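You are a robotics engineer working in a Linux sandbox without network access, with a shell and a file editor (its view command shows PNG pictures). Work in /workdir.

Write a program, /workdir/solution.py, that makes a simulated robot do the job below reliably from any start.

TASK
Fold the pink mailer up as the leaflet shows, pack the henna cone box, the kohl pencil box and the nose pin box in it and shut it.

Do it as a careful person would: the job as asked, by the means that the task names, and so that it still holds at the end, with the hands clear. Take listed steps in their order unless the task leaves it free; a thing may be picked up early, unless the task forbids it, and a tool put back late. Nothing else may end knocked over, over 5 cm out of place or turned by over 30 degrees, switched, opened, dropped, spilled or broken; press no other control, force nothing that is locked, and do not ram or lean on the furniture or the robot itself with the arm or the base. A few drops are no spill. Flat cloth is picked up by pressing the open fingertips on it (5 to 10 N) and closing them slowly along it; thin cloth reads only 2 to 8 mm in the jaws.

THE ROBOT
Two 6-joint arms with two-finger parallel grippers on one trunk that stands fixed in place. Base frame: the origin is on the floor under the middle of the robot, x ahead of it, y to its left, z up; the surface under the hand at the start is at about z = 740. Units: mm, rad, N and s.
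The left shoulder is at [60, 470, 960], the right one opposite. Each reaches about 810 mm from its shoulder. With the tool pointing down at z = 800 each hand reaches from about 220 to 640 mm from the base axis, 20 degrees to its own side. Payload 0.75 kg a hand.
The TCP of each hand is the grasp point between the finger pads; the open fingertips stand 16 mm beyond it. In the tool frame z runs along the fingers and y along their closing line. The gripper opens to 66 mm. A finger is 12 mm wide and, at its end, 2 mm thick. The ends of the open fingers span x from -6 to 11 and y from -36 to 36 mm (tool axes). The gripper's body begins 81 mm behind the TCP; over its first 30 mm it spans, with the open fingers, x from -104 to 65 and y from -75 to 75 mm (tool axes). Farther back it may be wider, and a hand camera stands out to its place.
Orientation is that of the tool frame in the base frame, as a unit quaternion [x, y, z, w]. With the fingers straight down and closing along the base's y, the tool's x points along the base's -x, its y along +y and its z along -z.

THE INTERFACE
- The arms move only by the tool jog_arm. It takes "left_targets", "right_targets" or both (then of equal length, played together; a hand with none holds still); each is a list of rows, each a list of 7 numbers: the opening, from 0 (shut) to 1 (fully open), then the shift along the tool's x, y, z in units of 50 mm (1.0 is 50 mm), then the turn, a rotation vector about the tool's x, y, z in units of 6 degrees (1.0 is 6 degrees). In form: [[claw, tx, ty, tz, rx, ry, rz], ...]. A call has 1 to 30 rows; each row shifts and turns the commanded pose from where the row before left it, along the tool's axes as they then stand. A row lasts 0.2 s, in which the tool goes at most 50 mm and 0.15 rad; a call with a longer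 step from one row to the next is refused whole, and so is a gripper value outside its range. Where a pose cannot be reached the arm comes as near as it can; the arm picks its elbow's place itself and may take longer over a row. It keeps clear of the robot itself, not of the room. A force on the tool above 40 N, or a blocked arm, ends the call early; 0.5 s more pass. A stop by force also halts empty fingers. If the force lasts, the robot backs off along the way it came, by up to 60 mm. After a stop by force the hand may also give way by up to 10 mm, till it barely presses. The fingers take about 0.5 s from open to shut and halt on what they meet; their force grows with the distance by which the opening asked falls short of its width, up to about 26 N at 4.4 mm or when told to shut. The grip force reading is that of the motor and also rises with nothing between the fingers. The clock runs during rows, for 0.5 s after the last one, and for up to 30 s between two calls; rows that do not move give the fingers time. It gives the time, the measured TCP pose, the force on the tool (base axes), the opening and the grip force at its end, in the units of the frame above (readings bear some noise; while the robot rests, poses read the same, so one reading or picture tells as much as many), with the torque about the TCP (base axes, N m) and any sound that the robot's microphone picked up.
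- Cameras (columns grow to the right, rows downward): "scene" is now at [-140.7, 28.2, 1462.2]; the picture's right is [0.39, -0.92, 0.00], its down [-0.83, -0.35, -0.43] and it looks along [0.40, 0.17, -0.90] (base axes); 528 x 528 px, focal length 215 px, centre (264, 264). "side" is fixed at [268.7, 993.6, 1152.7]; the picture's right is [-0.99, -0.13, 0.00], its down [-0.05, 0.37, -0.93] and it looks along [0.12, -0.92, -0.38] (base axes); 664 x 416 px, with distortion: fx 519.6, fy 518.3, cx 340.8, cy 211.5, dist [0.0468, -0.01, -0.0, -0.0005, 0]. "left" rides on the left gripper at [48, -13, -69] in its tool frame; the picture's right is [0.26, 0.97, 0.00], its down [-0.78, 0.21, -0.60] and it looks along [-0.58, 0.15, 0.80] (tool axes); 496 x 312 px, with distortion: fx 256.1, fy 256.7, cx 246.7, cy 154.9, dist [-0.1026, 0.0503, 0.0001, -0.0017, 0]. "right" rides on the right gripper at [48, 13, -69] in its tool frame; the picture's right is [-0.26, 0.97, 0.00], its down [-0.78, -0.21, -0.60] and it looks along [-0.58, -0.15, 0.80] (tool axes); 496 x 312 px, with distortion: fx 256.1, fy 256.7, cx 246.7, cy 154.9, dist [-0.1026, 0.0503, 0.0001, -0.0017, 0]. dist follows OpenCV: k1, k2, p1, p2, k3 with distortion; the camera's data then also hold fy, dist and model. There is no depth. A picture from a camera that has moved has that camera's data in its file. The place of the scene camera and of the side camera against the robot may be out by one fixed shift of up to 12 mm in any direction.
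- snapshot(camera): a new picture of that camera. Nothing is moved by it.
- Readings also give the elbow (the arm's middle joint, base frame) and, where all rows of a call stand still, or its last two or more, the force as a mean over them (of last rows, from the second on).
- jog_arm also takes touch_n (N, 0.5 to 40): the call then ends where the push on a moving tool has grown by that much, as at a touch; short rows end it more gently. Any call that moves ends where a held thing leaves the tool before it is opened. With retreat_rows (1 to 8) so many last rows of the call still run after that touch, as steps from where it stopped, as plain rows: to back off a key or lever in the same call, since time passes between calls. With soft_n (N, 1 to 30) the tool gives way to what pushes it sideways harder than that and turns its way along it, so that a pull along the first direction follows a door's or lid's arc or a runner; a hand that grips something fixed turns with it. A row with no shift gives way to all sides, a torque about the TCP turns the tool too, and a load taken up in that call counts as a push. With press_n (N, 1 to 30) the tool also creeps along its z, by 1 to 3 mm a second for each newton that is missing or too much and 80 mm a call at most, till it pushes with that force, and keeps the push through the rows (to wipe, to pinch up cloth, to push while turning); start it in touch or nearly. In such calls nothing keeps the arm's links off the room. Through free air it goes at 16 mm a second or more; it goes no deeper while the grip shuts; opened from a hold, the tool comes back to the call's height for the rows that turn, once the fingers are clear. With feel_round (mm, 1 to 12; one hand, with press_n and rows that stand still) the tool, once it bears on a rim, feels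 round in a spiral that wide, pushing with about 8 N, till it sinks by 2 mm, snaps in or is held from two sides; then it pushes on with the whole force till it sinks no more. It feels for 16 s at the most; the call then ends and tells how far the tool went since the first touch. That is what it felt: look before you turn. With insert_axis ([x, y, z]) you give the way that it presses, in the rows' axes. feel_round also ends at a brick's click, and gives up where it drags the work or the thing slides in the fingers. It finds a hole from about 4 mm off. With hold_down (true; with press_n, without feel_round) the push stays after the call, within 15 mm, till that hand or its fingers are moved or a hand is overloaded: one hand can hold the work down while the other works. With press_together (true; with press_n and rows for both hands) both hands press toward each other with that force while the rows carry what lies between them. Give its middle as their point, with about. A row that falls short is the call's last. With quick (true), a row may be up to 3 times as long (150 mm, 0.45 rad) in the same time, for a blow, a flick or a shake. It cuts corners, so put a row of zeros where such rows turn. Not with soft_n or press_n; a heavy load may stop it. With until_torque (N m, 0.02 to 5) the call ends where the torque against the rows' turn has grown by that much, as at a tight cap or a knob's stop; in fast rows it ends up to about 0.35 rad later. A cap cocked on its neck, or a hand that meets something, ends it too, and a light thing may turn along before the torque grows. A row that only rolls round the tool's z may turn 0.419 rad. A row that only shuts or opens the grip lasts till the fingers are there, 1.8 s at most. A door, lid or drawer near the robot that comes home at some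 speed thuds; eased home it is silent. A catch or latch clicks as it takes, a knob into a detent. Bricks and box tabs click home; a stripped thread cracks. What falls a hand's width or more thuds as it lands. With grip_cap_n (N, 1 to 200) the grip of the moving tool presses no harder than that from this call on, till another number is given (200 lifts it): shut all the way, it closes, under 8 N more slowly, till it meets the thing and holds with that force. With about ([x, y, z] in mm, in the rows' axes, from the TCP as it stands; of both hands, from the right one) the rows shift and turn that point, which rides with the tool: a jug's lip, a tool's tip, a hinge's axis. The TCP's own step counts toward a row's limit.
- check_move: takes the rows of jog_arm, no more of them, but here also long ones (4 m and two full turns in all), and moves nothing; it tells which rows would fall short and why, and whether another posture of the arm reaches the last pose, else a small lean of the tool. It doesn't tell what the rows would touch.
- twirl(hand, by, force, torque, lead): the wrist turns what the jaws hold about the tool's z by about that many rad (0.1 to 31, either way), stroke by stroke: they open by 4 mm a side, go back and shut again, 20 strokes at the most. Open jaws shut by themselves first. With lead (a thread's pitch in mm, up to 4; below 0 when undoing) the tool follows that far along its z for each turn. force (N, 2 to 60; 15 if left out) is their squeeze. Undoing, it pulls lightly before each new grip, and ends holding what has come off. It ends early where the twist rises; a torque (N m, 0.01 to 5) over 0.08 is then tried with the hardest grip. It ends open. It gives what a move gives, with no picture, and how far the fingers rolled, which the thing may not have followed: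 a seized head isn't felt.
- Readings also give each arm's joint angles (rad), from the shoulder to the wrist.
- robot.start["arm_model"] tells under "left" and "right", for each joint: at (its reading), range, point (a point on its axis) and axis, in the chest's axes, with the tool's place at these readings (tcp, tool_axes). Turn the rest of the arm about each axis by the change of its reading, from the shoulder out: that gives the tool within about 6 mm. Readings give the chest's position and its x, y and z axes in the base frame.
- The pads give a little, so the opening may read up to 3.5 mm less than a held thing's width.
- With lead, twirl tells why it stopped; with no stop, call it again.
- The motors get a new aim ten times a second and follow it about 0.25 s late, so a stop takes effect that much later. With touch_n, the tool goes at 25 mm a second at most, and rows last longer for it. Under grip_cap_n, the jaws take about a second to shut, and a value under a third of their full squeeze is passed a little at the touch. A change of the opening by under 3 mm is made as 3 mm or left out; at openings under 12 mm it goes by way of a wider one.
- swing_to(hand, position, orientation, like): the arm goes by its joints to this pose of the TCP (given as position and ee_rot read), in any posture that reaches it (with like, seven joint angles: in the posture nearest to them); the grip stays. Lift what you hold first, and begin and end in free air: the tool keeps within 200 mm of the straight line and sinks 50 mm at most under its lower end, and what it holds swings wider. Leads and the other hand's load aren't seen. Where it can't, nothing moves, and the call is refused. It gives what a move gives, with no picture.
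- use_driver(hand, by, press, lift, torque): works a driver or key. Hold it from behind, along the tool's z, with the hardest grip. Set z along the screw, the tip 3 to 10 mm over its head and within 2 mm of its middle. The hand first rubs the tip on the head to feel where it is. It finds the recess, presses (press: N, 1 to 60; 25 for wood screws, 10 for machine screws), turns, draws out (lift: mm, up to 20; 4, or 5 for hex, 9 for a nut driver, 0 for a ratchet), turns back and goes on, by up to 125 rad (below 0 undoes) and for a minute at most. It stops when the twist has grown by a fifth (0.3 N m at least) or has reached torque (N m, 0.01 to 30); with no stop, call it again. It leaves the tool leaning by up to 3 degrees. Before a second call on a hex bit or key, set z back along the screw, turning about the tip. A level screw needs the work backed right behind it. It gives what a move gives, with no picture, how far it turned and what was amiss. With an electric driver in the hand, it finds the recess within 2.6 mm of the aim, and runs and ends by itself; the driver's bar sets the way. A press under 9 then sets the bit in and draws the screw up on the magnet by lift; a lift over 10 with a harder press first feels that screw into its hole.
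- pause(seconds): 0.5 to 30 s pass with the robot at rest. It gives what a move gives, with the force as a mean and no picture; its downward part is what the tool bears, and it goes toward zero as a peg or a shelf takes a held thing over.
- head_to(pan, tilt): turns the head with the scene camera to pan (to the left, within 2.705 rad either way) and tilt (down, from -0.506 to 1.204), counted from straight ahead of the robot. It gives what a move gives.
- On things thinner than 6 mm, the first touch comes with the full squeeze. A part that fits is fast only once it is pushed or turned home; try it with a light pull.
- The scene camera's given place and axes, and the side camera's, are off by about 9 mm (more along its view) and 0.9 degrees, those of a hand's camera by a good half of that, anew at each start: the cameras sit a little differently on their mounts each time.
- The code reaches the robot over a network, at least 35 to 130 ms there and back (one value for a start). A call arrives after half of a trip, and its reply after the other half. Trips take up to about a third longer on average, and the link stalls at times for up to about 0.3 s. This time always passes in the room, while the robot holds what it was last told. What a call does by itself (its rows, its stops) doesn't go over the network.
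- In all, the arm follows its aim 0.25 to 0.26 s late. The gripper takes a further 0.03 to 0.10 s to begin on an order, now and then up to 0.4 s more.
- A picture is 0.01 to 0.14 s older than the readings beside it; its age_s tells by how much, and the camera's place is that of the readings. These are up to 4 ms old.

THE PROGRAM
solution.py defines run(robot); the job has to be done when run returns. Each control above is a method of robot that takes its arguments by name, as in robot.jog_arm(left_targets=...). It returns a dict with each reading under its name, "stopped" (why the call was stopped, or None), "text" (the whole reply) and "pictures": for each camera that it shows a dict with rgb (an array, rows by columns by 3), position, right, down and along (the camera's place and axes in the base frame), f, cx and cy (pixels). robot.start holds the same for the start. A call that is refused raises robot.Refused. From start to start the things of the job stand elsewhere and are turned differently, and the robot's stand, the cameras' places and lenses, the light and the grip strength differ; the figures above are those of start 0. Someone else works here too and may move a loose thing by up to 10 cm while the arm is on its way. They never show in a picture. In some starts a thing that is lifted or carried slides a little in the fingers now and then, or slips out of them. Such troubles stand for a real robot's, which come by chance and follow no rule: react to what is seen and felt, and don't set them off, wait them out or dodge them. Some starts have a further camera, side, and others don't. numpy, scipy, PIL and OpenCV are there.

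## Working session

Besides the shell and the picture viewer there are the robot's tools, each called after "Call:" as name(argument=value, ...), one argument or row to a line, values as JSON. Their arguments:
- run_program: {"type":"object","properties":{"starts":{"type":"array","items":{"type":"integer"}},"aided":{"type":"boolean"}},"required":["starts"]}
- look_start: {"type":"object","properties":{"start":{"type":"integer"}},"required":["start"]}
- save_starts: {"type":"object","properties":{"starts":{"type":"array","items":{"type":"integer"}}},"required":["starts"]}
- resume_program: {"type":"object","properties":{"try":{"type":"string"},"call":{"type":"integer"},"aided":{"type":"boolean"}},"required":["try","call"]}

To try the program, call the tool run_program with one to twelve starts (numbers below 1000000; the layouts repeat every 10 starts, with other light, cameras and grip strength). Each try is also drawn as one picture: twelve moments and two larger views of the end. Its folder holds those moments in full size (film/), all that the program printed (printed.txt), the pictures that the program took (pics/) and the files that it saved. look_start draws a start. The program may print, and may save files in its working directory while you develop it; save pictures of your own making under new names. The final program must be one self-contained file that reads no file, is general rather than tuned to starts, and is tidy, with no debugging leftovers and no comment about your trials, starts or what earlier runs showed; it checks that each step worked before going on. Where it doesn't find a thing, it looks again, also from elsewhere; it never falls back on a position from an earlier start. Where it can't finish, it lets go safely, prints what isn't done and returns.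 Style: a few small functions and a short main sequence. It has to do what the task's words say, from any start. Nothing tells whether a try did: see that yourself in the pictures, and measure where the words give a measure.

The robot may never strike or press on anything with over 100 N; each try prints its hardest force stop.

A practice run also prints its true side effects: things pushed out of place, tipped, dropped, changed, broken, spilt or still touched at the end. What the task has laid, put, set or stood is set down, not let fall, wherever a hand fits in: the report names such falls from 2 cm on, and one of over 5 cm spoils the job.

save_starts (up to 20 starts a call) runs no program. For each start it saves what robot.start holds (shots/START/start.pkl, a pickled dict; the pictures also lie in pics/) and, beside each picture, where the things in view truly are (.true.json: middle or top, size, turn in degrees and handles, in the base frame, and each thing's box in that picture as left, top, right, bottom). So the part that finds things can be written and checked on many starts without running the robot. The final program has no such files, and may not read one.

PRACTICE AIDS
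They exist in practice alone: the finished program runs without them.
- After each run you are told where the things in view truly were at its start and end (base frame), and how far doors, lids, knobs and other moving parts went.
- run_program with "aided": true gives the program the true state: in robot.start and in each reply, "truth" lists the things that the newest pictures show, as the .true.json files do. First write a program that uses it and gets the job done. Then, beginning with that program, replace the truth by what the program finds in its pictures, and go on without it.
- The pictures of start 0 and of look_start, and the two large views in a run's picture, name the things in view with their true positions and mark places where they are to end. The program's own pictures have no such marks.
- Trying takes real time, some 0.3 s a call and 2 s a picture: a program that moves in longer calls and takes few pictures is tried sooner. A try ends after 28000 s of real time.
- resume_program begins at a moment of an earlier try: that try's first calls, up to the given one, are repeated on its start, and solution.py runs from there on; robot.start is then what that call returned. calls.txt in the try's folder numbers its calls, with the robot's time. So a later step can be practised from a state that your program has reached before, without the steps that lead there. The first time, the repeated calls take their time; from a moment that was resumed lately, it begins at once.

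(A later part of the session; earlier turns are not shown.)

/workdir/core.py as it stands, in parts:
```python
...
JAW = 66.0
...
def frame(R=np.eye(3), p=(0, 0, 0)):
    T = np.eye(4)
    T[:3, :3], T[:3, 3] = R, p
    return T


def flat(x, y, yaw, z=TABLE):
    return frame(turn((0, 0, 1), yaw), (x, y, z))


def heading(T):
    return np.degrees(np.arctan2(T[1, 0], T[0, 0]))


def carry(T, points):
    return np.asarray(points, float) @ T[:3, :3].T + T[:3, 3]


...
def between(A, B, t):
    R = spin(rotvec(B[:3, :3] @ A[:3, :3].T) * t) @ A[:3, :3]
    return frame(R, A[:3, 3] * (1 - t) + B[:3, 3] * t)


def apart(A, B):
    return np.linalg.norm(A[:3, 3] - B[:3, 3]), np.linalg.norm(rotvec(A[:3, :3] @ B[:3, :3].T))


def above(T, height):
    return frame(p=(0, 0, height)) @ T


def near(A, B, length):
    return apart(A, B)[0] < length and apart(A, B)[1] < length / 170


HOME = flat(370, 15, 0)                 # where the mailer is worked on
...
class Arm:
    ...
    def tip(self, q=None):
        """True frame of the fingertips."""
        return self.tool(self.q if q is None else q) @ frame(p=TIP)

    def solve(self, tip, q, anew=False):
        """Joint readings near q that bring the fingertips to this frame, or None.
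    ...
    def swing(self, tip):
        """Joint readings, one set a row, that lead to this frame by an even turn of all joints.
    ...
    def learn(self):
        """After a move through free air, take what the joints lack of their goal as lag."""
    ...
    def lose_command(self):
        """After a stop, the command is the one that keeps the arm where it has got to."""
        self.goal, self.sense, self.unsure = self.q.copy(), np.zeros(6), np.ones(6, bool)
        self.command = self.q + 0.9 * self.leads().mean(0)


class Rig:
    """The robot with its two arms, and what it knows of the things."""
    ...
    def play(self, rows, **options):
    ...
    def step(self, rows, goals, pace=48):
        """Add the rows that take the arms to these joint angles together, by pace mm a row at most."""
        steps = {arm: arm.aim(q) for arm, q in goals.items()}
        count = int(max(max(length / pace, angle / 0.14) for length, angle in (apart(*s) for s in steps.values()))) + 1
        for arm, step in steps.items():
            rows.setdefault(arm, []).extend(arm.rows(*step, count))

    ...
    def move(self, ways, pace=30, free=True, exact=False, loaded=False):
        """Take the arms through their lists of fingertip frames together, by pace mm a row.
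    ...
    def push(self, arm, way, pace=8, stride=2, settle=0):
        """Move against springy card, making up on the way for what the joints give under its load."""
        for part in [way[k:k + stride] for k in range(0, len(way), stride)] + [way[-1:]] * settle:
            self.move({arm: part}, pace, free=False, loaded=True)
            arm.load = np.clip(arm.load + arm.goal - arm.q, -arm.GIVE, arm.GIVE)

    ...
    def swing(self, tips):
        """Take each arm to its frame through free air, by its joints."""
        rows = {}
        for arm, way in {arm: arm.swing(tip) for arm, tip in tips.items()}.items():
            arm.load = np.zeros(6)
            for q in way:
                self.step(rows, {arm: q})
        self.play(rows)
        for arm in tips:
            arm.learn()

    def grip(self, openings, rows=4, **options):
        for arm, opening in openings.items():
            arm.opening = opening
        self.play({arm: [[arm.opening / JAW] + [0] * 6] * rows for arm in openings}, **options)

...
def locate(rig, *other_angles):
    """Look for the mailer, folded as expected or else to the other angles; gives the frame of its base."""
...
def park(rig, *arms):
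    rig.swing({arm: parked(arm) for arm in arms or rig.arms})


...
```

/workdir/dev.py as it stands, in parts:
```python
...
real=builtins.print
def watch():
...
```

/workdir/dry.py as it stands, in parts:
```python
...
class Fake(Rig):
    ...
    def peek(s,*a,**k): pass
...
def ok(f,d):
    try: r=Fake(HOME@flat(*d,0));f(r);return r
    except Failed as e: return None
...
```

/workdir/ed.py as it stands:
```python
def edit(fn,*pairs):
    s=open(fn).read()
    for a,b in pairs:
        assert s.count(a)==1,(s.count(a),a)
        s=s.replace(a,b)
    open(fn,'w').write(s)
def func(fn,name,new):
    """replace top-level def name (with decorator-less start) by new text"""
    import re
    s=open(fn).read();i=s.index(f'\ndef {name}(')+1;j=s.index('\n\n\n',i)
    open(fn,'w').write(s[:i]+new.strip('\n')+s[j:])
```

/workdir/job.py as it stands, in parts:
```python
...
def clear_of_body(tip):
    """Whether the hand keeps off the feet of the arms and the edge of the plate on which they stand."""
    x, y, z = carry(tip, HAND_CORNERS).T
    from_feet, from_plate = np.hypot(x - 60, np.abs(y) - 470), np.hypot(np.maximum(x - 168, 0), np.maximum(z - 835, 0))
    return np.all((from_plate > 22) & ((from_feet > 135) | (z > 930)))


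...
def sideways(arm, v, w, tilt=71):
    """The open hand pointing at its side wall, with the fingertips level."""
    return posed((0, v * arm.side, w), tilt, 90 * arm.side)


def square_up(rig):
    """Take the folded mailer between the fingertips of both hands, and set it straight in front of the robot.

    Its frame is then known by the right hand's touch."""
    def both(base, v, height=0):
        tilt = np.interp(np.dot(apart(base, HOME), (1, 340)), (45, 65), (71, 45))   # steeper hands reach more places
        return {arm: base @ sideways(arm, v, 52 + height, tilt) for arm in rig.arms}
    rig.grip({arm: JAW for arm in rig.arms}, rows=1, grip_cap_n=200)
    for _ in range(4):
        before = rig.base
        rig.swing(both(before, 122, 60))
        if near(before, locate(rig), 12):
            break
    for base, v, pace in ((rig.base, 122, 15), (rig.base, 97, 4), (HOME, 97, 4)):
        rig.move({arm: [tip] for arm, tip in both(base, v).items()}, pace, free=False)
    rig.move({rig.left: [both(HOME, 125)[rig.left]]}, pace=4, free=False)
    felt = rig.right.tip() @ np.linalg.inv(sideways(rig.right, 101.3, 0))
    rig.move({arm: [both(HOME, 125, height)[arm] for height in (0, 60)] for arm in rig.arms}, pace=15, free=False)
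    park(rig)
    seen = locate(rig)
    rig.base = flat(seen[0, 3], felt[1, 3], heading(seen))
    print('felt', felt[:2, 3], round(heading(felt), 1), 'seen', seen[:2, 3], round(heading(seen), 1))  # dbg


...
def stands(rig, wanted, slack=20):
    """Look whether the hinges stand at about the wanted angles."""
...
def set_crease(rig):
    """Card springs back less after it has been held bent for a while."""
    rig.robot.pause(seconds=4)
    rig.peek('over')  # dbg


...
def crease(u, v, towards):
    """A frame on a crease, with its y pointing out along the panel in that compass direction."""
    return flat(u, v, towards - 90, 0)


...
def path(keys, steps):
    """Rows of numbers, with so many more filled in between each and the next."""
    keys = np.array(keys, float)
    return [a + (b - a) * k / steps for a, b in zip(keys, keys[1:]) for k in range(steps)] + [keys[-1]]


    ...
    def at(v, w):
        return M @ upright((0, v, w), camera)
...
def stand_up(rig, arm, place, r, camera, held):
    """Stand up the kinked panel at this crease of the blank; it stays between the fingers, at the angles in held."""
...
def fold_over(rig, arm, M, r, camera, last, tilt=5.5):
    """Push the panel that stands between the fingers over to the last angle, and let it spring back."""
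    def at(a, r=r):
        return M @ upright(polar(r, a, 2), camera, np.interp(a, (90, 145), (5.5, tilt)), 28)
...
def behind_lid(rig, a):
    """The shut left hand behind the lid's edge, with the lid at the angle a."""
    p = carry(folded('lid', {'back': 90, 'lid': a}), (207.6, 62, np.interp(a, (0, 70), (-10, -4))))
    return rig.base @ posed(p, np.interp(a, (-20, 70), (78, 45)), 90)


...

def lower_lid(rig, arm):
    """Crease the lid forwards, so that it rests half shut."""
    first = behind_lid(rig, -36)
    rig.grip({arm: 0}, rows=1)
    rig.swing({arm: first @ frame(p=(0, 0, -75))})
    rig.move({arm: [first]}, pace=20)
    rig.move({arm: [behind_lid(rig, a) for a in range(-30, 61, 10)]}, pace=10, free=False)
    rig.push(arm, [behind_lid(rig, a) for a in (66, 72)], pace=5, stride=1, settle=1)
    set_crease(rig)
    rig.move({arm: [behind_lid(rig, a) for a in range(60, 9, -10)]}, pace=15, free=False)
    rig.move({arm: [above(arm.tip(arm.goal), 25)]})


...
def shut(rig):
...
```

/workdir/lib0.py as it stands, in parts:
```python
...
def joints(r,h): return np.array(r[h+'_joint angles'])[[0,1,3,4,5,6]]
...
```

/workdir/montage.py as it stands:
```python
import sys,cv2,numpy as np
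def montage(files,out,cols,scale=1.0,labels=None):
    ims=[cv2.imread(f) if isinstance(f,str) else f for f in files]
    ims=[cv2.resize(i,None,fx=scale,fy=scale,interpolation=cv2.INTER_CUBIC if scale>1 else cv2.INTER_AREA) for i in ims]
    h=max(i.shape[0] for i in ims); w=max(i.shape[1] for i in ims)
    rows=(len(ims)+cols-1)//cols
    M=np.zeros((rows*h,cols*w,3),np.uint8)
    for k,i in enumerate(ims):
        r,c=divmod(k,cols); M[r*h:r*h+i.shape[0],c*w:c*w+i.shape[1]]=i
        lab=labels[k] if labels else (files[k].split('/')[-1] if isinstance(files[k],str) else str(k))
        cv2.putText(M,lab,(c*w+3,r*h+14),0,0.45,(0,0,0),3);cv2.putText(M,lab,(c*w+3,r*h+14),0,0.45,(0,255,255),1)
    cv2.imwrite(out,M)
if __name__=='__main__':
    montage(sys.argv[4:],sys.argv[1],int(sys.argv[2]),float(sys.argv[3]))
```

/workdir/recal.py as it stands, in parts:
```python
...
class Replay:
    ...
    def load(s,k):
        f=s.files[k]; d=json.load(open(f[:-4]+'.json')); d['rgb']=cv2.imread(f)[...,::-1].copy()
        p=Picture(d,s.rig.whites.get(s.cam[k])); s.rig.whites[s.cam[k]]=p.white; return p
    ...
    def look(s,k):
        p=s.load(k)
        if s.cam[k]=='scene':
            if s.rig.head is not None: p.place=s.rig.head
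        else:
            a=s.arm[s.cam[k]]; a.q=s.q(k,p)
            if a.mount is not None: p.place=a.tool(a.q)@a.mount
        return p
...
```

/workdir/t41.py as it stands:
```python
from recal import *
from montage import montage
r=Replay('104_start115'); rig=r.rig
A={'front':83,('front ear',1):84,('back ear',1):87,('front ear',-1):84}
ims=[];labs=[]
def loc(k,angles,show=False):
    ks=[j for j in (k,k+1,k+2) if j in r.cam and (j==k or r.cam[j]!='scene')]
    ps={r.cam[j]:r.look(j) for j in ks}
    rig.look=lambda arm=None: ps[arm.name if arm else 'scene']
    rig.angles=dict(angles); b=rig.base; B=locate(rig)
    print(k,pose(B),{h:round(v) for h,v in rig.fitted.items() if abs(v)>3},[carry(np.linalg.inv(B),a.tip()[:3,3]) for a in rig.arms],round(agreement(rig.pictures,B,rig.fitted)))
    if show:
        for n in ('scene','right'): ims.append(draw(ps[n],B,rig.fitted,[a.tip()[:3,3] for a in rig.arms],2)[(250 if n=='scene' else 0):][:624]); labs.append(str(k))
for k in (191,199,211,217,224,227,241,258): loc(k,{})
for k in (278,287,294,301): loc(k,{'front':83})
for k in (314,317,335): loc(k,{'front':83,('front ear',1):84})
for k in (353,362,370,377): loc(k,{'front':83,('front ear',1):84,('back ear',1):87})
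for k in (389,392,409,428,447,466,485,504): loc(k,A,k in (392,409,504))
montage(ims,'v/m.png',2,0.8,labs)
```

```bash
cd /workdir; python - <<'E'
L=[l.split() for l in open('runs/104_start115/calls.txt') if l[0].isdigit()]
t=0;out=''
for l in L:
    d=float(l[1])-t;t=float(l[1])
    if 300<int(l[0]):
        if l[3]=='snapshot':
            if not out.endswith('\n'): out+=f' [{l[0]}]\n'
        else: out+=f"{d:.1f}{'' if l[3]=='jog_arm' else l[3][0]} "
print(out)
E
head -3 runs/104_start115/calls.txt
cat >> t41.py <<'E'
for k in (411,430,449,468,487,506):
    r.look(k); print(k,(rig.right.q*1000).round(), (rig.right.tip()[:3,:3]*100).round().ravel())
print(rig.right.range*1000)
E
sed -i 's/^for k in (\(191\|278\|314\|353\|389\)/#&/; s/^montage/#&/' t41.py; python t41.py
```

```text
1.1 1.0  [303]
1.6 0.7 1.2 1.5 6.0 3.7 3.1 1.9 2.3 1.1 2.0 2.3 1.6 2.0  [320]
1.8 1.5 1.8 0.7 4.6p 3.9  [329]
4.4 3.4 1.4 0.9 4.6  [337]
2.0 0.8 0.7 4.8  [344]
1.8 4.4 1.6 3.3 1.4 1.2 0.9 4.6p 4.1  [356]
2.3 2.8 1.1 1.6 5.9 3.2 2.7 1.8 1.8 1.1 4.6p 2.3 0.9  [375]
1.5 0.9 1.3 1.6 0.7 0.8 0.7 0.8 1.1 0.8 4.9 4.4 2.6 1.1 1.4 0.9  [394]
1.4 0.8 1.3 1.6 0.8 0.7 0.8 0.7 1.2 0.7 5.2 4.3 5.2 1.1 2.2 1.1  [413]
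1.5 0.8 1.3 1.6 0.7 0.8 0.7 0.8 1.1 0.8 4.9 4.4 2.4 1.1 1.4 0.9  [432]
1.4 0.9 1.2 1.5 0.8 0.7 0.8 0.7 1.2 0.8 5.0 4.4 5.1 1.2 1.3 1.0  [451]
1.6 0.8 1.1 1.6 0.7 0.8 0.7 0.8 1.2 0.7 5.2 4.3 2.4 1.1 1.4 0.9  [470]
1.5 0.8 1.3 1.6 0.7 0.8 0.7 0.8 1.1 0.8 5.1 4.4 5.0 1.1 1.4 0.9 1.2 4.1 1.2 1.5 
1 1.6 s swing_to
2 3.6 s swing_to
3 4.8 s head_to
411 [ 702.  748. 1173.   56. 1228.  741.] [-100.    4.   -3.    4.  100.    6.    3.    6. -100.]
430 [ 704.  732. 1154.   54. 1167.  737.] [-100.    3.    5.    3.   99.   12.   -4.   12.  -99.]
449 [ 706.  727. 1158.   48. 1166.  740.] [-100.    3.    5.    4.   99.   11.   -5.   12.  -99.]
468 [ 708.  725. 1162.   49. 1165.  739.] [-100.    3.    5.    3.   99.   11.   -5.   12.  -99.]
487 [ 709.  721. 1161.   47. 1160.  745.] [-100.    3.    6.    4.   99.   12.   -6.   12.  -99.]
506 [ 707.  727. 1161.   52. 1164.  739.] [-100.    3.    5.    3.   99.   12.   -5.   12.  -99.]
[[-3054.3  3054.3]
 [-1815.1  1221.7]
 [   34.9  3106.7]
 [-3054.3  3054.3]
 [-1832.6  2199.1]
 [-3054.3  3054.3]]
```

```bash
cd /workdir; ls runs/*/trace.txt | wc -l; grep -h "out of reach" runs/*/trace.txt | awk '{print $2}' | sed 's/:.*//' | sort | uniq -c | sort -rn | head; grep -h "STOP" runs/*/trace.txt | awk '{print $2}' | sed 's/:.*//' | sort | uniq -c | sort -rn | head -8; grep -h "out of reach" runs/*/trace.txt | head -3; for f in runs/08[67]*/trace.txt; do grep "stand_up.hover" $f | sed "s|^|$f |" | cut -c6-130; done | head -30
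```

```text
49
      7 hand
     95 fold_walls.close_side
     31 shut.crease_flap
     10 stand_up.lift_edge
      9 raise_side.stand_up
      8 fold_front.stand_up
      5 latch_side.press_top
      2 press_top
      1 shut.tuck_flap
right hand out of reach, approached as far as the arm can: row 9 (row 9: the arm would meet the robot's body; short by 10.0 mm and 0.0 rad)
right hand out of reach, approached as far as the arm can: row 3 (row 3: the arm would meet the robot's body; short by 5.0 mm and 0.0 rad)
right hand out of reach, approached as far as the arm can: row 1 (row 1: the arm can't take that pose from this posture; short by 0.0 mm and 0.052 rad)
087_start44/trace.txt 851.7 stand_up.hover:463 l 1 173 64 F1,-0,0 g66 | 40 -42 6 F4,2,27 g65 |   
087_start44/trace.txt 852.8 stand_up.hover:464 l 0 200 78 F3,-3,-2 g66 | 40 -42 6 F4,1,27 g65 |   
087_start44/trace.txt 1160.4 stand_up.hover:463 r -10 100 24 F-1,-0,16 g8 | 5 -170 68 F1,-0,-0 g66 |   
087_start44/trace.txt 1161.4 stand_up.hover:464 r -10 100 24 F-1,0,16 g8 | -1 -201 79 F3,3,-2 g66 |   
087_start45/trace.txt 1167.3 stand_up.hover:463 r -14 98 25 F1,0,18 g8 | 6 -165 55 F4,-5,11 g66 |   
087_start45/trace.txt 1168.5 stand_up.hover:464 r -14 98 25 F2,-0,17 g8 | -1 -204 77 F3,2,-3 g66 |   
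087_start48/trace.txt 1024.6 stand_up.hover:463 l 2 174 65 F-1,1,-3 g66 | 41 -43 5 F2,1,28 g65 |   
087_start48/trace.txt 1025.8 stand_up.hover:464 l -1 203 80 F3,-3,-1 g66 | 41 -43 5 F2,0,27 g65 |   
087_start50/trace.txt 1007.2 stand_up.hover:463 r -12 95 23 F0,2,18 g8 | -0 -175 60 F1,1,1 g66 |   
087_start50/trace.txt 1008.2 stand_up.hover:464 r -12 95 23 F-0,3,17 g8 | -0 -206 78 F3,4,-2 g66 |   
087_start51/trace.txt 948.2 stand_up.hover:463 r -10 97 26 F-1,2,17 g8 | 1 -173 66 F-2,-1,-2 g66 |   
087_start51/trace.txt 949.1 stand_up.hover:464 r -10 97 26 F1,2,20 g8 | 0 -202 80 F4,3,-2 g66 |   
087_start53/trace.txt 746.2 stand_up.hover:463 l -0 174 65 F0,2,-2 g66 | 41 -41 5 F1,-0,26 g65 |   
087_start53/trace.txt 747.3 stand_up.hover:464 l -3 199 79 F4,-2,-2 g66 | 41 -41 5 F1,0,27 g65 |   
087_start54/trace.txt 648.1 stand_up.hover:463 l 2 173 64 F-3,2,-2 g66 | 41 -43 5 F-2,-3,27 g66 |   
087_start54/trace.txt 649.1 stand_up.hover:464 l -1 202 78 F4,-2,-2 g66 | 41 -43 5 F-1,-2,26 g66 |   
087_start54/trace.txt 961.5 stand_up.hover:463 r -15 99 27 F2,-1,18 g8 | 1 -156 57 F-2,-1,2 g66 |   
087_start54/trace.txt 962.7 stand_up.hover:464 r -15 99 27 F1,-1,18 g8 | -0 -203 76 F5,2,-2 g66 |   
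087_start55/trace.txt 985.7 stand_up.hover:463 r -14 97 25 F0,-1,20 g8 | 6 -177 63 F1,1,0 g66 |   
087_start55/trace.txt 986.7 stand_up.hover:464 r -14 97 25 F1,0,20 g8 | 3 -201 79 F3,4,-1 g66 |   
087_start56/trace.txt 923.8 stand_up.hover:463 l 3 174 64 F-0,1,-1 g66 | 40 -41 5 F-1,-3,27 g66 |   
087_start56/trace.txt 924.8 stand_up.hover:464 l 2 202 78 F4,-3,-2 g66 | 40 -41 5 F-0,-1,28 g66 |   
087_start56/trace.txt 1230.5 stand_up.hover:463 r -15 98 23 F0,-1,13 g8 | -1 -160 57 F2,1,-2 g66 |   
087_start56/trace.txt 1231.6 stand_up.hover:464 r -15 98 23 F1,-0,14 g8 | -1 -205 79 F3,3,-2 g66 |   
087_start57/trace.txt 1170.7 stand_up.hover:463 r -14 99 23 F0,-1,18 g8 | 2 -172 67 F-3,-1,-1 g66 |   
087_start57/trace.txt 1171.7 stand_up.hover:464 r -14 99 23 F1,-1,18 g8 | -0 -202 79 F3,4,-2 g66 |   
087_start58/trace.txt 1040.8 stand_up.hover:463 l 3 180 62 F0,-1,-1 g66 | 44 -43 6 F1,-1,27 g66 |   
087_start58/trace.txt 1041.8 stand_up.hover:464 l 2 199 80 F3,-3,-1 g66 | 44 -43 6 F1,-0,26 g66 |   
087_start59/trace.txt 725.1 stand_up.hover:463 l 3 174 65 F1,0,-1 g66 | 41 -42 4 F1,-0,25 g65 |   
087_start59/trace.txt 726.1 stand_up.hover:464 l 1 203 77 F4,-3,-3 g66 | 41 -42 4 F2,0,26 g65 |   
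```

```bash
cd /workdir; for f in runs/087_start5[0-4]/log.txt runs/09*/log.txt runs/10*/log.txt; do grep -q "^top" $f && { echo $f; grep -E "^top|^felt" $f | sed -E 's/ +/ /g; s/\[ /[/g' | tail -12 | tr '\n' ';' | sed 's/;felt/\nfelt/g'; echo; }; done | cut -c1-200
```

```text
runs/087_start50/log.txt
felt [375.1 15.9] -0.8 seen [360.2 17.7] -0.8;top 91.0 [-1.2 -91.9 71.6] [1.9 2. 22.5];top [-1. -92. 71.2] [1.7 1.7 23.5]
felt [373.7 16.6] -0.8 seen [360.2 17.9] -1.2;top 92.5 [-0.9 -92.7 70.9] [2.3 2.6 25. ];top [-4.7 -92.2 70.5] [1.7 4.2 23.7]
felt [374.3 14.7] -0.5 seen [373. 15.7] -0.8;top 92.5 [-1.7 -92.7 70.6] [-0.8 2.4 29.2];top [-1.6 -92.5 71.4] [0.8 3.1 27.6]
felt [373. 15.6] -0.3 seen [371.7 17.6] -0.2;top 92.5 [-2.2 -92.6 70.7] [0.7 2.4 29. ];top [-2.3 -92.5 71.5] [-0.2 1.5 29.4];
runs/087_start51/log.txt
felt [375.6 18.1] -0.3 seen [362.1 17.9] -0.4;top 92.5 [0.6 -92.6 70.6] [1.3 2.3 25. ];top [-1.9 -92.3 71. ] [0.3 2.8 27.5]
felt [375.2 16.7] -0.5 seen [362.4 17.9] -0.7;top 92.5 [0.2 -92.6 71.5] [1.4 2.3 24.6];top [0.4 -92.8 71.1] [2.2 3. 24.5]
felt [374.4 18.3] -0.3 seen [361.6 19.2] -0.7;top 92.5 [-0.4 -92.4 70.7] [1.4 1.4 24.5];top [-0.3 -92.3 71.2] [1.1 2.2 25. ]
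felt [375.8 18.9] -0.3 seen [363.5 19.4] -0.6;top 92.5 [-0.7 -92.3 70.8] [2.8 1.8 25.1];top [-0.7 -92.3 70.8] [1.3 1.6 26. ];
runs/087_start53/log.txt
felt [370.2 16.9] 0.1 seen [356.8 17.5] -0.2;top 91.0 [-4.5 -92.1 70.2] [2.3 2.3 25.6];top [-5. -91.7 69.7] [2.7 4. 22.9]
felt [370.9 16.7] 0.2 seen [355.9 17.6] -0.2;top 92.5 [-3.8 -93.2 70.6] [1.7 1.6 23.8];top [-5.1 -93.3 69. ] [3.8 2.6 24.9]
felt [372.2 16.9] 0.2 seen [366.2 17.7] -0.1;top 92.5 [-3.5 -93.5 70.3] [2. 1.9 25.7];top [-4.1 -93. 69.9] [1.5 2.4 25.1]
felt [373.1 16.4] -0.4 seen [365.5 16.8] -0.3;top 92.5 [-2.6 -93.7 69.6] [3.3 2.3 25. ];top [-2.3 -93.6 69.7] [3.7 2.1 28.1];
runs/087_start54/log.txt
felt [378.4 18.4] -1.0 seen [361.6 21.7] -0.6;top 92.5 [-2. -95. 68.6] [0.6 0.6 23.6];top [-1.6 -95.3 68.6] [1. 0. 25.2]
felt [371.7 17. ] -0.1 seen [361.6 19.2] -0.6;top 92.5 [-5.6 -92.7 70.6] [0.7 1.1 26.9];top [-6.8 -93. 68.7] [1. 1.2 26.6]
felt [365.6 18.2] 0.7 seen [377.7 19.9] 0.2;top 92.5 [-5.3 -92.6 71.2] [0.9 2.8 27.1];top [-5.9 -92.7 70.9] [0.7 2.7 26.1]
felt [367.1 16.1] -0.2 seen [377.3 18.1] -0.7;top 92.5 [-6. -92.7 70.6] [1.3 2.4 25.2];top [-5.8 -92.8 70.3] [2. 2. 26.1];
runs/095_start80/log.txt
top [-2.7 -92.2 71.5] [0.2 3.3 24. ]
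felt [374.3 17.3] -0.3 seen [360.8 18.7] -0.6;top 92.5 [-3.1 -91.1 71.1] [-0.5 2.2 26.7]
felt [374.5 17.8] -0.3 seen [360.4 19.8] -0.6;top 93.68552475636712 [-1.5 -95. 69.8] [1.6 0.5 25.9];top [-3.7 -94.7 69.7] [1.1 -0.4 26.3]
felt [370.9 16.7] -0.1 seen [360.8 18.2] -0.7;top 92.5 [-2.8 -91.2 71.2] [2.2 3.1 24.6];top [-2.8 -91.2 71.2] [2.2 3.3 24.1]
felt [370.8 16.9] -0.1 seen [361.2 17.4] -0.0;top 92.5 [-4.5 -91.5 71.1] [0.8 2.9 24.7];top [-5.4 -91.5 71.1] [1.7 2.2 26. ];
runs/095_start87/log.txt
top [-6.6 -93.2 71. ] [1.7 2.6 21.7]
felt [369.1 17.8] 0.5 seen [352.8 19.6] 0.2;top 92.5 [-7. -91.7 71.7] [1.1 2.3 23.7];top [-8.3 -90.5 71.1] [0. 1.9 26.4]
felt [369.2 17.2] 0.3 seen [354.7 19. ] 0.1;top 92.5 [-5.4 -90.9 71.6] [3.1 3.4 24.7]
felt [367.9 17.1] 0.5 seen [354.8 19.4] 0.1;top 93.80418596930218 [-5.7 -93.2 71.7] [2.1 2.5 24.1];top [-5.7 -93.2 71.7] [2.7 2.7 26.1]
felt [368.9 17.1] 0.5 seen [354.2 19.1] 0.5;top 92.5 [-5.7 -91.9 71.8] [2.2 1.8 24.2];top [-7.1 -91.6 71.5] [0.4 2.8 26.6];
runs/099_start80/log.txt
top 92.5 [-4. -91.2 70.5] [2.5 2.4 22.2]
felt [370.4 17.4] 0.2 seen [323.2 18.4] -0.1;top 93.66525751797202 [-3.5 -91.8 71.2] [1.4 3. 24.3];top [-5.6 -92. 70.7] [2.7 3.8 23.2]
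felt [371.5 17.8] -0.1 seen [324.2 18.7] -0.4;top 92.5 [-4.8 -90. 71.1] [1.9 2.7 23.3]
felt [371.5 16.4] -0.3 seen [324.4 18. ] -0.7;top 94.0 [-3.6 -92.1 70.9] [1.5 1.9 22.5];top [-3.6 -92.1 70.9] [2.5 1.8 23.1]
felt [371.9 15.5] -0.3 seen [324.1 16.7] -0.2;top 92.5 [-3. -92.4 71.2] [1.8 2. 21.9];top [-4.2 -92.3 70.8] [3. 2.2 25.2];
runs/100_start80/log.txt
felt [373.8 22.5] -0.3 seen [328.6 23.9] 1.3;top 92.5 [-3.2 -92. 70.9] [0.9 1.7 26.5];top [-3.2 -92. 70.9] [0.9 1.7 26.5]
felt [371.3 22.7] 0.2 seen [330.4 23.9] 0.9
felt [372.6 25.1] -0.1 seen [398.6 29.5] 2.6;top 92.5 [-3. -93.1 68.1] [3.5 0.1 22.8];top [-3. -93.1 68.1] [3.5 0.1 22.8]
felt [371.5 24.2] -0.5 seen [395. 26.9] 1.8
felt [367.8 17. ] -0.1 seen [355.2 6.2] -3.6;top 92.5 [-3.1 -95.5 68.5] [4.7 4. 18.6];top [-3.1 -95.5 68.5] [4.7 4. 18.6];
runs/103_start80/log.txt
top 92.5 [-4.3 -91.5 70.4] [1. 4.1 25.8];top [-6. -90.9 70.2] [5. 4. 24.1]
felt [372.4 19. ] -0.2 seen [364.4 21. ] -0.4;top 92.5 [-4.7 -90.1 71. ] [0.6 2.5 27.9]
felt [374.6 17.1] -0.5 seen [364.7 19. ] -0.6;top 94.0 [-3.5 -91.8 70.7] [0.4 1.4 25.4];top [-3.5 -91.8 70.7] [1.2 2.3 23.8]
felt [373.2 17.9] -0.2 seen [364.2 19.3] -0.1;top 92.5 [-5. -90.3 71.2] [-0.2 2.4 26.1]
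felt [374.1 18.4] -0.2 seen [364.5 20.3] 0.0;top 94.0 [-2.9 -94.5 69.7] [1.8 -1.8 23.5];top [-2.9 -94. 69.6] [1.3 -0.3 23.8];
```

```bash
cd /workdir; cat dry.py; cat > t42.py <<'E'
from job import *
import pickle
class R: pass
r=R(); r.start=pickle.load(open('/workdir/shots/118/start.pkl','rb')); rig=Rig(r)
for p in ((370,15,0),(320,-9,28),(336,-3,26),(321,15,8),(420,-9,-28),(345,8,12),(290,60,0),(300,-50,-15),(450,70,15)):
  B=flat(*p)
  for arm in rig.arms:
    out=[]
    for tilt in (71,58,45,35,25):
        tip=B@sideways(arm,122,52,tilt); q=arm.solve(tip,arm.zero,anew=True); q2=arm.solve(above(tip,60),arm.zero,anew=True)
        f=lambda q:'      None     ' if q is None else ' '.join(f'{x:4.1f}' for x in q[3:])
        out.append(f(q)+'/'+('    ' if q2 is None else f'{q2[3]:4.1f}')+(' ' if clear_of_body(tip) else 'B'))
    print(p,arm.name[0],'|'.join(out))
E
python t42.py
```

```text
from clear import *
import job,types,sys,copy
class Fake(Rig):
    def __init__(s,base):
        Rig.__init__(s,types.SimpleNamespace(start=_st_,pause=lambda **k:0));s.base=base;s.log=[]
        for a in s.arms: a.goal=a.q=a.command=a.solve(parked(a),a.zero,anew=1)
        s.fitted={**BOX,'flap':0,'lid':-55,('wing',1):0,('wing',-1):0}
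    def step(s,rows,goals,pace=48):
        for a,q in goals.items(): a.goal=q;rows.setdefault(a,[]).append(0)
        s.log.append([(a.goal,a.opening) for a in s.arms])
    def play(s,rows,**k):
        s.clicked=True
        for a in s.arms: a.q=a.goal;a.gap=max(a.opening,8);a.force=np.array([0,0,36.])
    def peek(s,*a,**k): pass
    mark=peek
import clear;_st_=clear._st
job.locate=lambda rig,*o:rig.base;job.stands=lambda *a:True;job.print=lambda *a:0
def held(h,side):
    def f(r):
        with h(r,r.arms[side]): pass
    return f
def wing(k,lid):
    def f(r): r.fitted['lid']=lid;fold_wing(r,r.arms[k])
    return f
S={'kink':kink_front,'pinF':lambda r:pin(r,r.right,posed((50,-30,3),40,-80,180),26,90),'front':lambda r:fold_front(r,r.left),
 'pinR':lambda r:pin(r,r.right,posed((50,-45,3),25,-60,180)),'pinL':lambda r:pin(r,r.left,posed((50,45,3),25,60,180)),
 'straighten':lambda r:straighten_front(r,r.left),'raise_back':raise_back,'bend':lambda r:bend_lid_back(r,r.right),'square':square_up}
for k,n in enumerate('LR'):
    for f in (fold_front_ear,fold_back_ear,crease_side): S[f.__name__+n]=lambda r,f=f,k=k:f(r,r.arms[k])
    S['close+latch'+n]=lambda r,k=k:(close_side(r,r.arms[k]),latch_side(r,r.arms[k]))
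    for lid in (-60,-44): S[f'wing{n}{lid}']=wing(k,lid)
for f in (raise_lid,crease_flap,lower_lid,tuck_flap): S[f.__name__]=lambda r,f=f:f(r,r.left)
def ok(f,d):
    try: r=Fake(HOME@flat(*d,0));f(r);return r
    except Failed as e: return None
if __name__=='__main__':
    for n,f in S.items():
        if sys.argv[1:] and not any(a in n for a in sys.argv[1:]): continue
        bad=[]
        for sx,sy,sw in itertools.product((-1,1),repeat=3):
            if not ok(f,(20*sx,20*sy,8*sw)):
                lim=max([t for t in (0,0.25,0.5,0.75) if ok(f,np.array((20*sx,20*sy,8*sw))*t)],default=-1);bad.append(''.join('-+'[s>0] for s in (sx,sy,sw))+f':{lim}')
        print(n,*bad,flush=True)
(370, 15, 0) l  1.8  1.1 -2.8/ 1.8 | 1.7  0.9 -2.6/ 1.6 | 1.4  0.7 -2.3/ 1.2 | 1.1  0.6 -1.9/ 0.9 | 0.6  0.6 -1.4/ 0.5 
(370, 15, 0) r  1.9  1.1 -2.8/ 1.8 | 1.7  0.8 -2.6/ 1.6 | 1.4  0.6 -2.2/ 1.2 | 1.0  0.6 -1.8/ 0.8 | 0.6  0.6 -1.3/ 0.5 
(320, -9, 28) l       None     /    B|      None     /    B|      None     /    B|      None     / 0.1B| 0.0  0.2 -0.0/ 0.0 
(320, -9, 28) r  1.3  1.4 -2.5/ 1.3 | 1.2  1.2 -2.4/ 1.1 | 1.0  1.0 -2.2/ 0.9 | 0.8  0.9 -2.0/ 0.7 | 0.6  0.9 -1.8/ 0.5 
(336, -3, 26) l       None     /    B|      None     /    B| 2.9  0.4 -3.0/ 2.5B| 2.2  0.1 -2.3/ 0.5 | 0.2  0.2 -0.3/ 0.1 
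(336, -3, 26) r  1.3  1.3 -2.5/ 1.3 | 1.2  1.2 -2.3/ 1.1 | 1.0  1.0 -2.1/ 0.9 | 0.8  0.9 -1.9/ 0.7 | 0.6  0.9 -1.7/ 0.5 
(321, 15, 8) l       None     / 2.2 | 2.2  0.8 -2.9/ 2.0 | 1.9  0.5 -2.5/ 1.5 | 1.4  0.4 -2.0/ 1.0 | 0.7  0.4 -1.2/ 0.5 
(321, 15, 8) r  1.8  1.1 -2.8/ 1.7 | 1.6  0.9 -2.6/ 1.5 | 1.4  0.7 -2.2/ 1.2 | 1.0  0.6 -1.9/ 0.8 | 0.6  0.6 -1.4/ 0.5 
(420, -9, -28) l  1.2  1.5 -2.2/ 1.2 | 1.0  1.4 -2.1/ 1.0 | 0.8  1.3 -2.0/ 0.8 | 0.7  1.2 -1.8/ 0.6 | 0.5  1.2 -1.7/ 0.5 
(420, -9, -28) r       None     / 2.7 | 2.7  0.7 -3.0/ 2.5 | 2.4  0.3 -2.7/ 1.8 | 1.3  0.2 -1.6/ 0.6 | 0.3  0.3 -0.6/ 0.2 
(345, 8, 12) l       None     / 2.3 | 2.3  0.8 -2.9/ 2.1 | 2.0  0.5 -2.5/ 1.6 | 1.4  0.3 -1.9/ 0.9 | 0.6  0.4 -1.1/ 0.4 
(345, 8, 12) r  1.6  1.2 -2.6/ 1.6 | 1.5  1.0 -2.5/ 1.4 | 1.2  0.8 -2.2/ 1.1 | 0.9  0.7 -1.9/ 0.8 | 0.6  0.7 -1.5/ 0.5 
(290, 60, 0) l       None     / 1.8 | 1.9  0.9 -2.9/ 1.7 | 1.7  0.7 -2.6/ 1.4 | 1.3  0.5 -2.2/ 1.0 | 0.8  0.4 -1.6/ 0.6 
(290, 60, 0) r  2.2  1.1 -2.9/ 2.1 | 2.1  0.8 -2.7/ 1.9 | 1.7  0.5 -2.3/ 1.4 | 1.2  0.4 -1.7/ 0.8 | 0.6  0.5 -1.1/ 0.4 
(300, -50, -15) l  1.7  1.1 -2.7/ 1.6 | 1.5  0.9 -2.5/ 1.4 | 1.2  0.7 -2.1/ 1.1 | 0.9  0.7 -1.8/ 0.8 | 0.6  0.7 -1.4/ 0.5 
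(300, -50, -15) r       None     /    B|      None     / 2.3B| 2.3  0.5 -2.8/ 1.9B| 1.9  0.3 -2.3/ 1.1B| 0.8  0.3 -1.2/ 0.4 
(450, 70, 15) l  2.0  1.1 -2.9/ 1.9 | 1.9  0.8 -2.7/ 1.7 | 1.6  0.6 -2.3/ 1.3 | 1.1  0.5 -1.8/ 0.9 | 0.6  0.5 -1.3/ 0.5 
(450, 70, 15) r  1.4  1.2 -2.2/ 1.4 | 1.2  1.1 -2.0/ 1.1 | 0.9  1.0 -1.8/ 0.9 | 0.7  1.0 -1.6/ 0.6 | 0.5  1.1 -1.4/ 0.4 
```

```bash
cd /workdir; cp job.py job_104.py; cp core.py core_104.py; python - <<'E'
from ed import edit
edit('core.py',
('''        """Take each arm to its frame through free air, by its joints."""
        rows = {}
        for arm, way in {arm: arm.swing(tip) for arm, tip in tips.items()}.items():
            arm.load = np.zeros(6)
            for q in way:
                self.step(rows, {arm: q})
        self.play(rows)
        for arm in tips:
            arm.learn()
''','''        """Take each arm to its frame through free air, by its joints; one that ends astray goes again."""
        for _ in range(2):
            rows = {}
            for arm, way in {arm: arm.swing(tip) for arm, tip in tips.items()}.items():
                arm.load = np.zeros(6)
                for q in way:
                    self.step(rows, {arm: q})
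            self.play(rows)
            for arm in tips:
                arm.learn()
            print('miss', *[np.multiply(apart(arm.tip(), arm.tip(arm.goal)), (1, 170)) for arm in tips])  # dbg
            tips = {arm: tip for arm, tip in tips.items() if not near(arm.tip(), arm.tip(arm.goal), 11)}
            if not tips:
                return
            for arm in tips:
                print('ASTRAY', arm.name, (arm.q - arm.goal) * 1000)  # dbg
                arm.lose_command()
'''))
edit('job.py',
('''    def both(base, v, height=0):
        tilt = np.interp(np.dot(apart(base, HOME), (1, 340)), (45, 65), (71, 45))   # steeper hands reach more places
        return {arm: base @ sideways(arm, v, 52 + height, tilt) for arm in rig.arms}
    rig.grip({arm: JAW for arm in rig.arms}, rows=1, grip_cap_n=200)
    for _ in range(4):
        before = rig.base
        rig.swing(both(before, 122, 60))
        if near(before, locate(rig), 12):
            break
    for base, v, pace in ((rig.base, 122, 15), (rig.base, 97, 4), (HOME, 97, 4)):
        rig.move({arm: [tip] for arm, tip in both(base, v).items()}, pace, free=False)
    rig.move({rig.left: [both(HOME, 125)[rig.left]]}, pace=4, free=False)
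    felt = rig.right.tip() @ np.linalg.inv(sideways(rig.right, 101.3, 0))
    rig.move({arm: [both(HOME, 125, height)[arm] for height in (0, 60)] for arm in rig.arms}, pace=15, free=False)
    park(rig)
    seen = locate(rig)
    rig.base = flat(seen[0, 3], felt[1, 3], heading(seen))
    print('felt', felt[:2, 3], round(heading(felt), 1), 'seen', seen[:2, 3], round(heading(seen), 1))  # dbg
''','''    def at(arm, base, v, w=52):
        tilt = np.interp(np.dot(apart(base, HOME), (1, 340)), (45, 65), (71, 45))   # steeper hands reach more places
        tip = sideways(arm, v, w, tilt)
        return base @ tip if arm.opening else frame(tip[:3, :3], (base @ tip)[:3, 3])
    for _ in range(4):
        before = rig.base
        rig.grip({arm: JAW * (heading(before) * arm.side < 8) for arm in rig.arms}, rows=1, grip_cap_n=200)
        rig.swing({arm: at(arm, before, 122, 112) for arm in rig.arms})
        if near(before, locate(rig), 12):
            break
    straight = flat(np.clip(HOME[0, 3], rig.base[0, 3] - 15, rig.base[0, 3] + 15), HOME[1, 3], 0)
    for base, v, pace in ((rig.base, 122, 15), *((between(rig.base, straight, t), 97, 4) for t in (0, 0.5, 1))):
        rig.move({arm: [at(arm, base, v)] for arm in rig.arms}, pace, free=False)
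    rig.move({rig.left: [at(rig.left, straight, 125)]}, pace=4, free=False)
    wall = carry(rig.right.tip(), (-4.8, 0, 0))[1]
    rig.move({arm: [at(arm, straight, 125), (at(arm, straight, 125, 112), JAW)] for arm in rig.arms}, 15, free=False)
    park(rig)
    seen = locate(rig)
    rig.base = flat(seen[0, 3], wall + 99.8, heading(seen))
    print('felt', round(wall + 99.8, 1), 'seen', seen[:2, 3], round(heading(seen), 1))  # dbg
'''),
('''    Its frame is then known by the right hand's touch."""''','''    A hand that cannot turn as far as its wall lies askew is shut. The right hand's touch gives the mailer's frame."""'''),
('''    rig.move({arm: [behind_lid(rig, a) for a in range(-30, 61, 10)]}, pace=10, free=False)
    rig.push(arm, [behind_lid(rig, a) for a in (66, 72)], pace=5, stride=1, settle=1)
    set_crease(rig)
    rig.move({arm: [behind_lid(rig, a) for a in range(60, 9, -10)]}, pace=15, free=False)
''','''    rig.move({arm: [behind_lid(rig, a) for a in range(-30, 31, 10)]}, pace=10, free=False)
    if not dragged(rig):
        rig.move({arm: [behind_lid(rig, a) for a in (40, 50, 60)]}, pace=10, free=False)
        rig.push(arm, [behind_lid(rig, a) for a in (66, 72)], pace=5, stride=1, settle=1)
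        set_crease(rig)
        rig.move({arm: [behind_lid(rig, a) for a in (60, 50, 40, 30)]}, pace=15, free=False)
    rig.move({arm: [behind_lid(rig, a) for a in (20, 10)]}, pace=15, free=False)
'''),
('''def lower_lid(rig, arm):''','''def dragged(rig):
    """Whether the mailer has turned under the hand that holds it, as it does when a wing is caught."""
    held, angles = rig.base, rig.angles
    rig.angles = {**angles, 'lid': 30}
    turned = heading(locate(rig, angles)) - heading(held)
    print('turned', turned, rig.fitted['lid']); rig.peek('dragged', 'lid flap Lw Rw back')  # dbg
    rig.base, rig.angles = held, angles
    return turned > 6


def lower_lid(rig, arm):'''))
E
cat > t43.py <<'E'
from dry import *
import core; core.print=lambda *a:0
bad=0;n=0
for off in (-0.09,0.09):
  for dx,dy,w in itertools.product((-80,-50,-25,0,40,80),(-70,-25,0,50),(-30,-15,-7.9,0,7.9,15,30)):
    def f(r):
        for a in r.arms: a.offset=np.array([0,0,0,0,0,off])
        square_up(r)
    r=ok(f,(dx,dy,w));n+=1
    if not r: bad+=1;print((off,dx,dy,w),end=' ')
    elif off>0 and not all(clear_of_body(a.tip(q)) for row in r.log for a,(q,_) in zip(r.arms,row)): print(('B',dx,dy,w),end=' ')
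print(bad,n)
E
time python t43.py
```

```text
('B', -80, -70, -30) ('B', -80, -70, -15) ('B', -80, -70, -7.9) ('B', -80, -70, 7.9) ('B', -80, -70, 15) ('B', -80, -70, 30) ('B', -80, -25, -30) ('B', -80, -25, -15) ('B', -80, -25, -7.9) ('B', -80, -25, 7.9) ('B', -80, -25, 15) ('B', -80, -25, 30) ('B', -80, 0, -30) ('B', -80, 0, -15) ('B', -80, 0, -7.9) ('B', -80, 0, 7.9) ('B', -80, 0, 15) ('B', -80, 0, 30) ('B', -80, 50, -30) ('B', -80, 50, -15) ('B', -80, 50, -7.9) ('B', -80, 50, 7.9) ('B', -80, 50, 15) ('B', -80, 50, 30) ('B', -50, -70, -30) ('B', -50, -70, 30) ('B', -50, -25, -30) ('B', -50, -25, 30) ('B', -50, 0, -30) ('B', -50, 0, 30) ('B', -50, 50, -30) ('B', -50, 50, 30) (0.09, 0, 0, 7.9) 1 336
real	0m32.420s
user	0m32.497s
sys	0m0.036s
```

```bash
cd /workdir; python - <<'E'
from ed import edit
edit('job.py',("(45, 65), (71, 45))","(30, 65), (71, 40))"))
E
python t43.py | sed "s/('B', -80[^)]*) //g"
cat > solution.py <<'E'
import sys, os; sys.path.insert(0,'/workdir')
import dev, job, pickle, glob
from job import *
BOX={'front':88,'back':90,**{(n,s):a for s in (1,-1) for n,a in (('outer',90),('top',87),('inner',93),('front ear',90),('back ear',90),('wing',89))}}
def setup(robot,run):
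    dev.watch(); rig=Rig(robot); c=pickle.load(open(f'/workdir/runs/{run}/cal.pkl','rb'))
    rig.head,rig.whites=c['head'],c['whites']; rig.surveys=[0,0]; rig.reply=robot.start
    for a in rig.arms: a.offset,a.mount=c[a.name]; a.lose_command()
    return rig
def rel(rig,B,a): return carry(np.linalg.inv(B),a.tip()[:3,3])
def run(robot):
    rig=setup(robot,'104_start115'); L,R=rig.arms
    rig.base=flat(370.5,9,-0.6); rig.angles={'front':83,('front ear',1):84,('back ear',1):87,('front ear',-1):84}
    print(robot.start['text'][:900]); print(rel(rig,rig.base,R))
    jog=Rig.jog
    def loud(rig,rows,**o):
        r=jog(rig,rows,**o); dev.real(rig.reply['text'],file=open('replies.txt','a')); return r
    Rig.jog=loud
    edge = crease(84, -94.9, -90), 52.8, 1
    job.fold_over(rig, R, job.stand_up(rig, R, *edge, {('back ear', -1): 84}), 40, 1, 154, 20)
    print(job.stands(rig,{('back ear',-1):87}))
E
```

```text
('B', -50, -70, -30) ('B', -50, -70, 30) ('B', -50, -25, -30) ('B', -50, -25, 30) ('B', -50, 0, -30) ('B', -50, 0, 30) ('B', -50, 50, -30) ('B', -50, 50, 30) 0 336
```

Call:
resume_program(
  try="104_start115",
  call=375,
  aided=true,
)

```text
start 115: the program ran to its end; ended at 633 s after 31 calls; force stops 0; side effects: eid box is still touched; eid box back is still touched; picture: runs/106_start115/film.png
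truly, at the start (base frame, mm): pink mailer middle [317.0, 130.0, 741.0], turned -60.0 degrees; henna cone box middle [349.0, 485.0, 749.0], turned 52.0 degrees; pink mailer inside top [321.0, 132.0, 743.0], turned -60.0 degrees; kohl pencil box middle [323.0, -151.0, 748.0], turned 146.0 degrees; nose pin box middle [515.0, -154.0, 749.0], turned -10.0 degrees; pink mailer right front ear middle [302.0, -18.0, 741.0], turned to -0.0 degrees (shut 90.0, open 0.0); pink mailer left lid wing middle [414.0, 312.0, 741.0], turned to 0.0 degrees (shut 90.0, open 0.0); pink mailer left back ear middle [333.0, 277.0, 741.0], turned to 0.0 degrees (shut 90.0, open 0.0); pink mailer right outer wall middle [382.0, 17.0, 741.0], turned to -0.0 degrees (shut 90.0, open 0.0); pink mailer right wall top middle [399.0, -13.0, 741.0], turned to 0.0 degrees (shut 90.0, open 0.0); pink mailer front wall middle [241.0, 86.0, 741.0], turned to 0.0 degrees (shut 90.0, open 0.0); pink mailer right inner wall middle [416.0, -43.0, 741.0], turned to 0.0 degrees (shut 90.0, open 0.0); pink mailer left outer wall middle [252.0, 242.0, 741.0], turned to -0.0 degrees (shut 90.0, open 0.0); pink mailer lid middle [468.0, 216.0, 741.0], turned to -0.0 degrees (shut 90.0, open 0.0); pink mailer left wall top middle [235.0, 273.0, 741.0], turned to 0.0 degrees (shut 90.0, open 0.0); pink mailer back wall middle [394.0, 174.0, 741.0], turned to -0.0 degrees (shut 90.0, open 0.0)
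truly, at the end (base frame, mm): pink mailer middle [368.0, 8.0, 741.0], turned -92.0 degrees; henna cone box middle [349.0, 485.0, 749.0], turned 52.0 degrees; pink mailer inside top [372.0, 8.0, 743.0], turned -92.0 degrees; kohl pencil box middle [267.0, -327.0, 748.0], turned 89.0 degrees; nose pin box middle [527.0, -267.0, 749.0], turned -5.0 degrees; pink mailer left back ear middle [458.0, 99.0, 767.0], turned to 91.0 degrees (shut 90.0, open 0.0); pink mailer back wall middle [456.0, 5.0, 741.0], turned to -0.0 degrees (shut 90.0, open 0.0); pink mailer left outer wall middle [372.0, 138.0, 742.0], turned to 0.3 degrees (shut 90.0, open 0.0); pink mailer right back ear middle [452.0, -88.0, 767.0], turned to 93.6 degrees (shut 90.0, open 0.0); pink mailer left front ear middle [332.0, 107.0, 776.0], turned to 82.5 degrees (shut 90.0, open 0.0); pink mailer left wall top middle [373.0, 172.0, 742.0], turned to 0.1 degrees (shut 90.0, open 0.0); pink mailer left lid wing middle [546.0, 112.0, 742.0], turned to 0.3 degrees (shut 90.0, open 0.0); pink mailer lid middle [543.0, 2.0, 742.0], turned to 0.0 degrees (shut 90.0, open 0.0); pink mailer front wall middle [305.0, 10.0, 772.0], turned to 77.1 degrees (shut 90.0, open 0.0); pink mailer right outer wall middle [364.0, -122.0, 741.0], turned to -0.0 degrees (shut 90.0, open 0.0); pink mailer right lid wing middle [539.0, -108.0, 742.0], turned to 0.1 degrees (shut 90.0, open 0.0)
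truly, parts that move: pink mailer right front ear turns from 90 (shut) to 0 (open) degrees: -0 at the start, -16.3 to 143.1 on the way, 82.7 at the end; pink mailer left lid wing turns from 90 (shut) to 0 (open) degrees: 0 at the start, 0 to 0.3 on the way, 0.3 at the end; pink mailer left back ear turns from 90 (shut) to 0 (open) degrees: 0 at the start, 0 to 157.5 on the way, 91 at the end; pink mailer right outer wall turns from 90 (shut) to 0 (open) degrees: -0 at the start, -0 to -0 on the way, -0 at the end; pink mailer right wall top turns from 90 (shut) to 0 (open) degrees: 0 at the start, 0 to 0.2 on the way, 0.2 at the end; pink mailer front wall turns from 90 (shut) to 0 (open) degrees: 0 at the start, 0 to 142.4 on the way, 77.1 at the end; pink mailer right inner wall turns from 90 (shut) to 0 (open) degrees: 0 at the start, 0 to 0 on the way, -0 at the end; pink mailer left outer wall turns from 90 (shut) to 0 (open) degrees: -0 at the start, -0 to 0.3 on the way, 0.3 at the end
taken
[  84.3 -123.    80.3]
True
```

```bash
cd /workdir; cat runs/106_start115/log.txt; cat runs/106_start115/trace.txt | cut -c1-120 | head -12; head -c 900 runs/106_start115/replies.txt; ls runs | tail -5
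```

```text
miss [19.3  6.8]
ASTRAY right [  0.  -21.8 -19.7  -3.9   2.9  14.8]
miss [6.2 3.5]
lift 0 33 14 10 3 3.8
[1] over [368.2   7.7  -1.7] Rbe=160 Lbe=91 Lfe=83 Rfe=83 F [ 0  0 24] [-1 -2  1] gap 65 28
meas 3 Rbe 94 93.6
587.8 lift_edge.hover:473 r 52 47 4 F-1,0,25 g65 | 84 -124 81 F-0,-1,-2 g66 |   
588.6 lift_edge.hover:474 r 52 47 4 F0,0,26 g65 | 89 -116 95 F5,6,-1 g66 |   
589.3 lift_edge.hover:474 r 52 47 4 F0,0,25 g65 | 84 -119 84 F1,1,1 g66 |   
590.5 stand_up.lift_edge:482 r 52 47 4 F-1,1,26 g65 | 84 -118 19 F-0,0,0 g66 |   
592.8 stand_up.lift_edge:484 r 52 47 4 F1,-2,25 g65 | 81 -118 4 F-2,-1,9 g66 |   
598.8 stand_up.lift_edge:487 r 52 47 4 F1,-0,23 g65 | 81 -122 2 F-2,-5,6 g43 |   
602.3 stand_up.lift_edge:488 r 52 47 4 F-0,1,25 g65 | 82 -126 6 F-1,-6,1 g33 |   
604.6 stand_up.lift_edge:492 r 52 47 4 F0,-0,26 g65 | 86 -119 23 F1,-2,1 g14 |   
606.4 stand_up.lift_edge:492 r 52 47 4 F-1,1,27 g65 | 85 -115 27 F0,2,-5 g10 |   
608.7 stand_up.lift_edge:492 r 51 46 5 F2,-2,19 g65 | 80 -104 35 F2,6,-6 g3 |   
609.9 stand_up.lift_edge:496 r 51 46 5 F1,-2,23 g65 | 80 -106 35 F0,2,-7 g4 |   
612.5 stand_up:518 r 51 46 5 F0,-2,22 g65 | 82 -89 33 F-9,-8,8 g6 |   
clock: 587.8
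left_position: [425.5, 60.2, 755.0]
left_ee_rot: [-0.48, 0.854, -0.099, -0.172]
left_wrist_force: [-0.6, 0.2, 25.3]
left_mean force: [-0.44, 0.48, 25.72]
left_wrist_torque: [-0.42, -0.43, 0.23]
left_finger_gap: 65.2
left_grip_force: 0.1
left_joint angles: [0.703, 0.918, 0.0, 1.201, 0.471, 1.005, 1.475]
left_elbow: [269.0, 293.1, 1095.0]
right_position: [456.1, -120.5, 836.9]
right_ee_rot: [0.029, 0.999, 0.017, -0.019]
right_wrist_force: [-0.3, -1.0, -2.3]
right_mean force: [-0.71, -0.67, -2.35]
right_wrist_torque: [0.09, -0.07, 0.0]
right_finger_gap: 66.0
right_grip_force: 0.0
right_joint angles: [0.703, 0.749, 0.0, 1.173, 0.056, 1.229, 0.74]
right_elbow: [249.0, -310.2, 1138.9]
right joints allow a turn about the tool's z of: [2.269, -3.665]
chest position: [-0.4, -0.1, 960.1]
chest axes: [[1.0, 0.0, 0.0004], [0.0, 1.0, 0.0], [-0.0004, 0.0, 1.0]]
head pan, tilt: [-0.002, 1.104_start118
104_start119
104_start120
104_start121
106_start115
```

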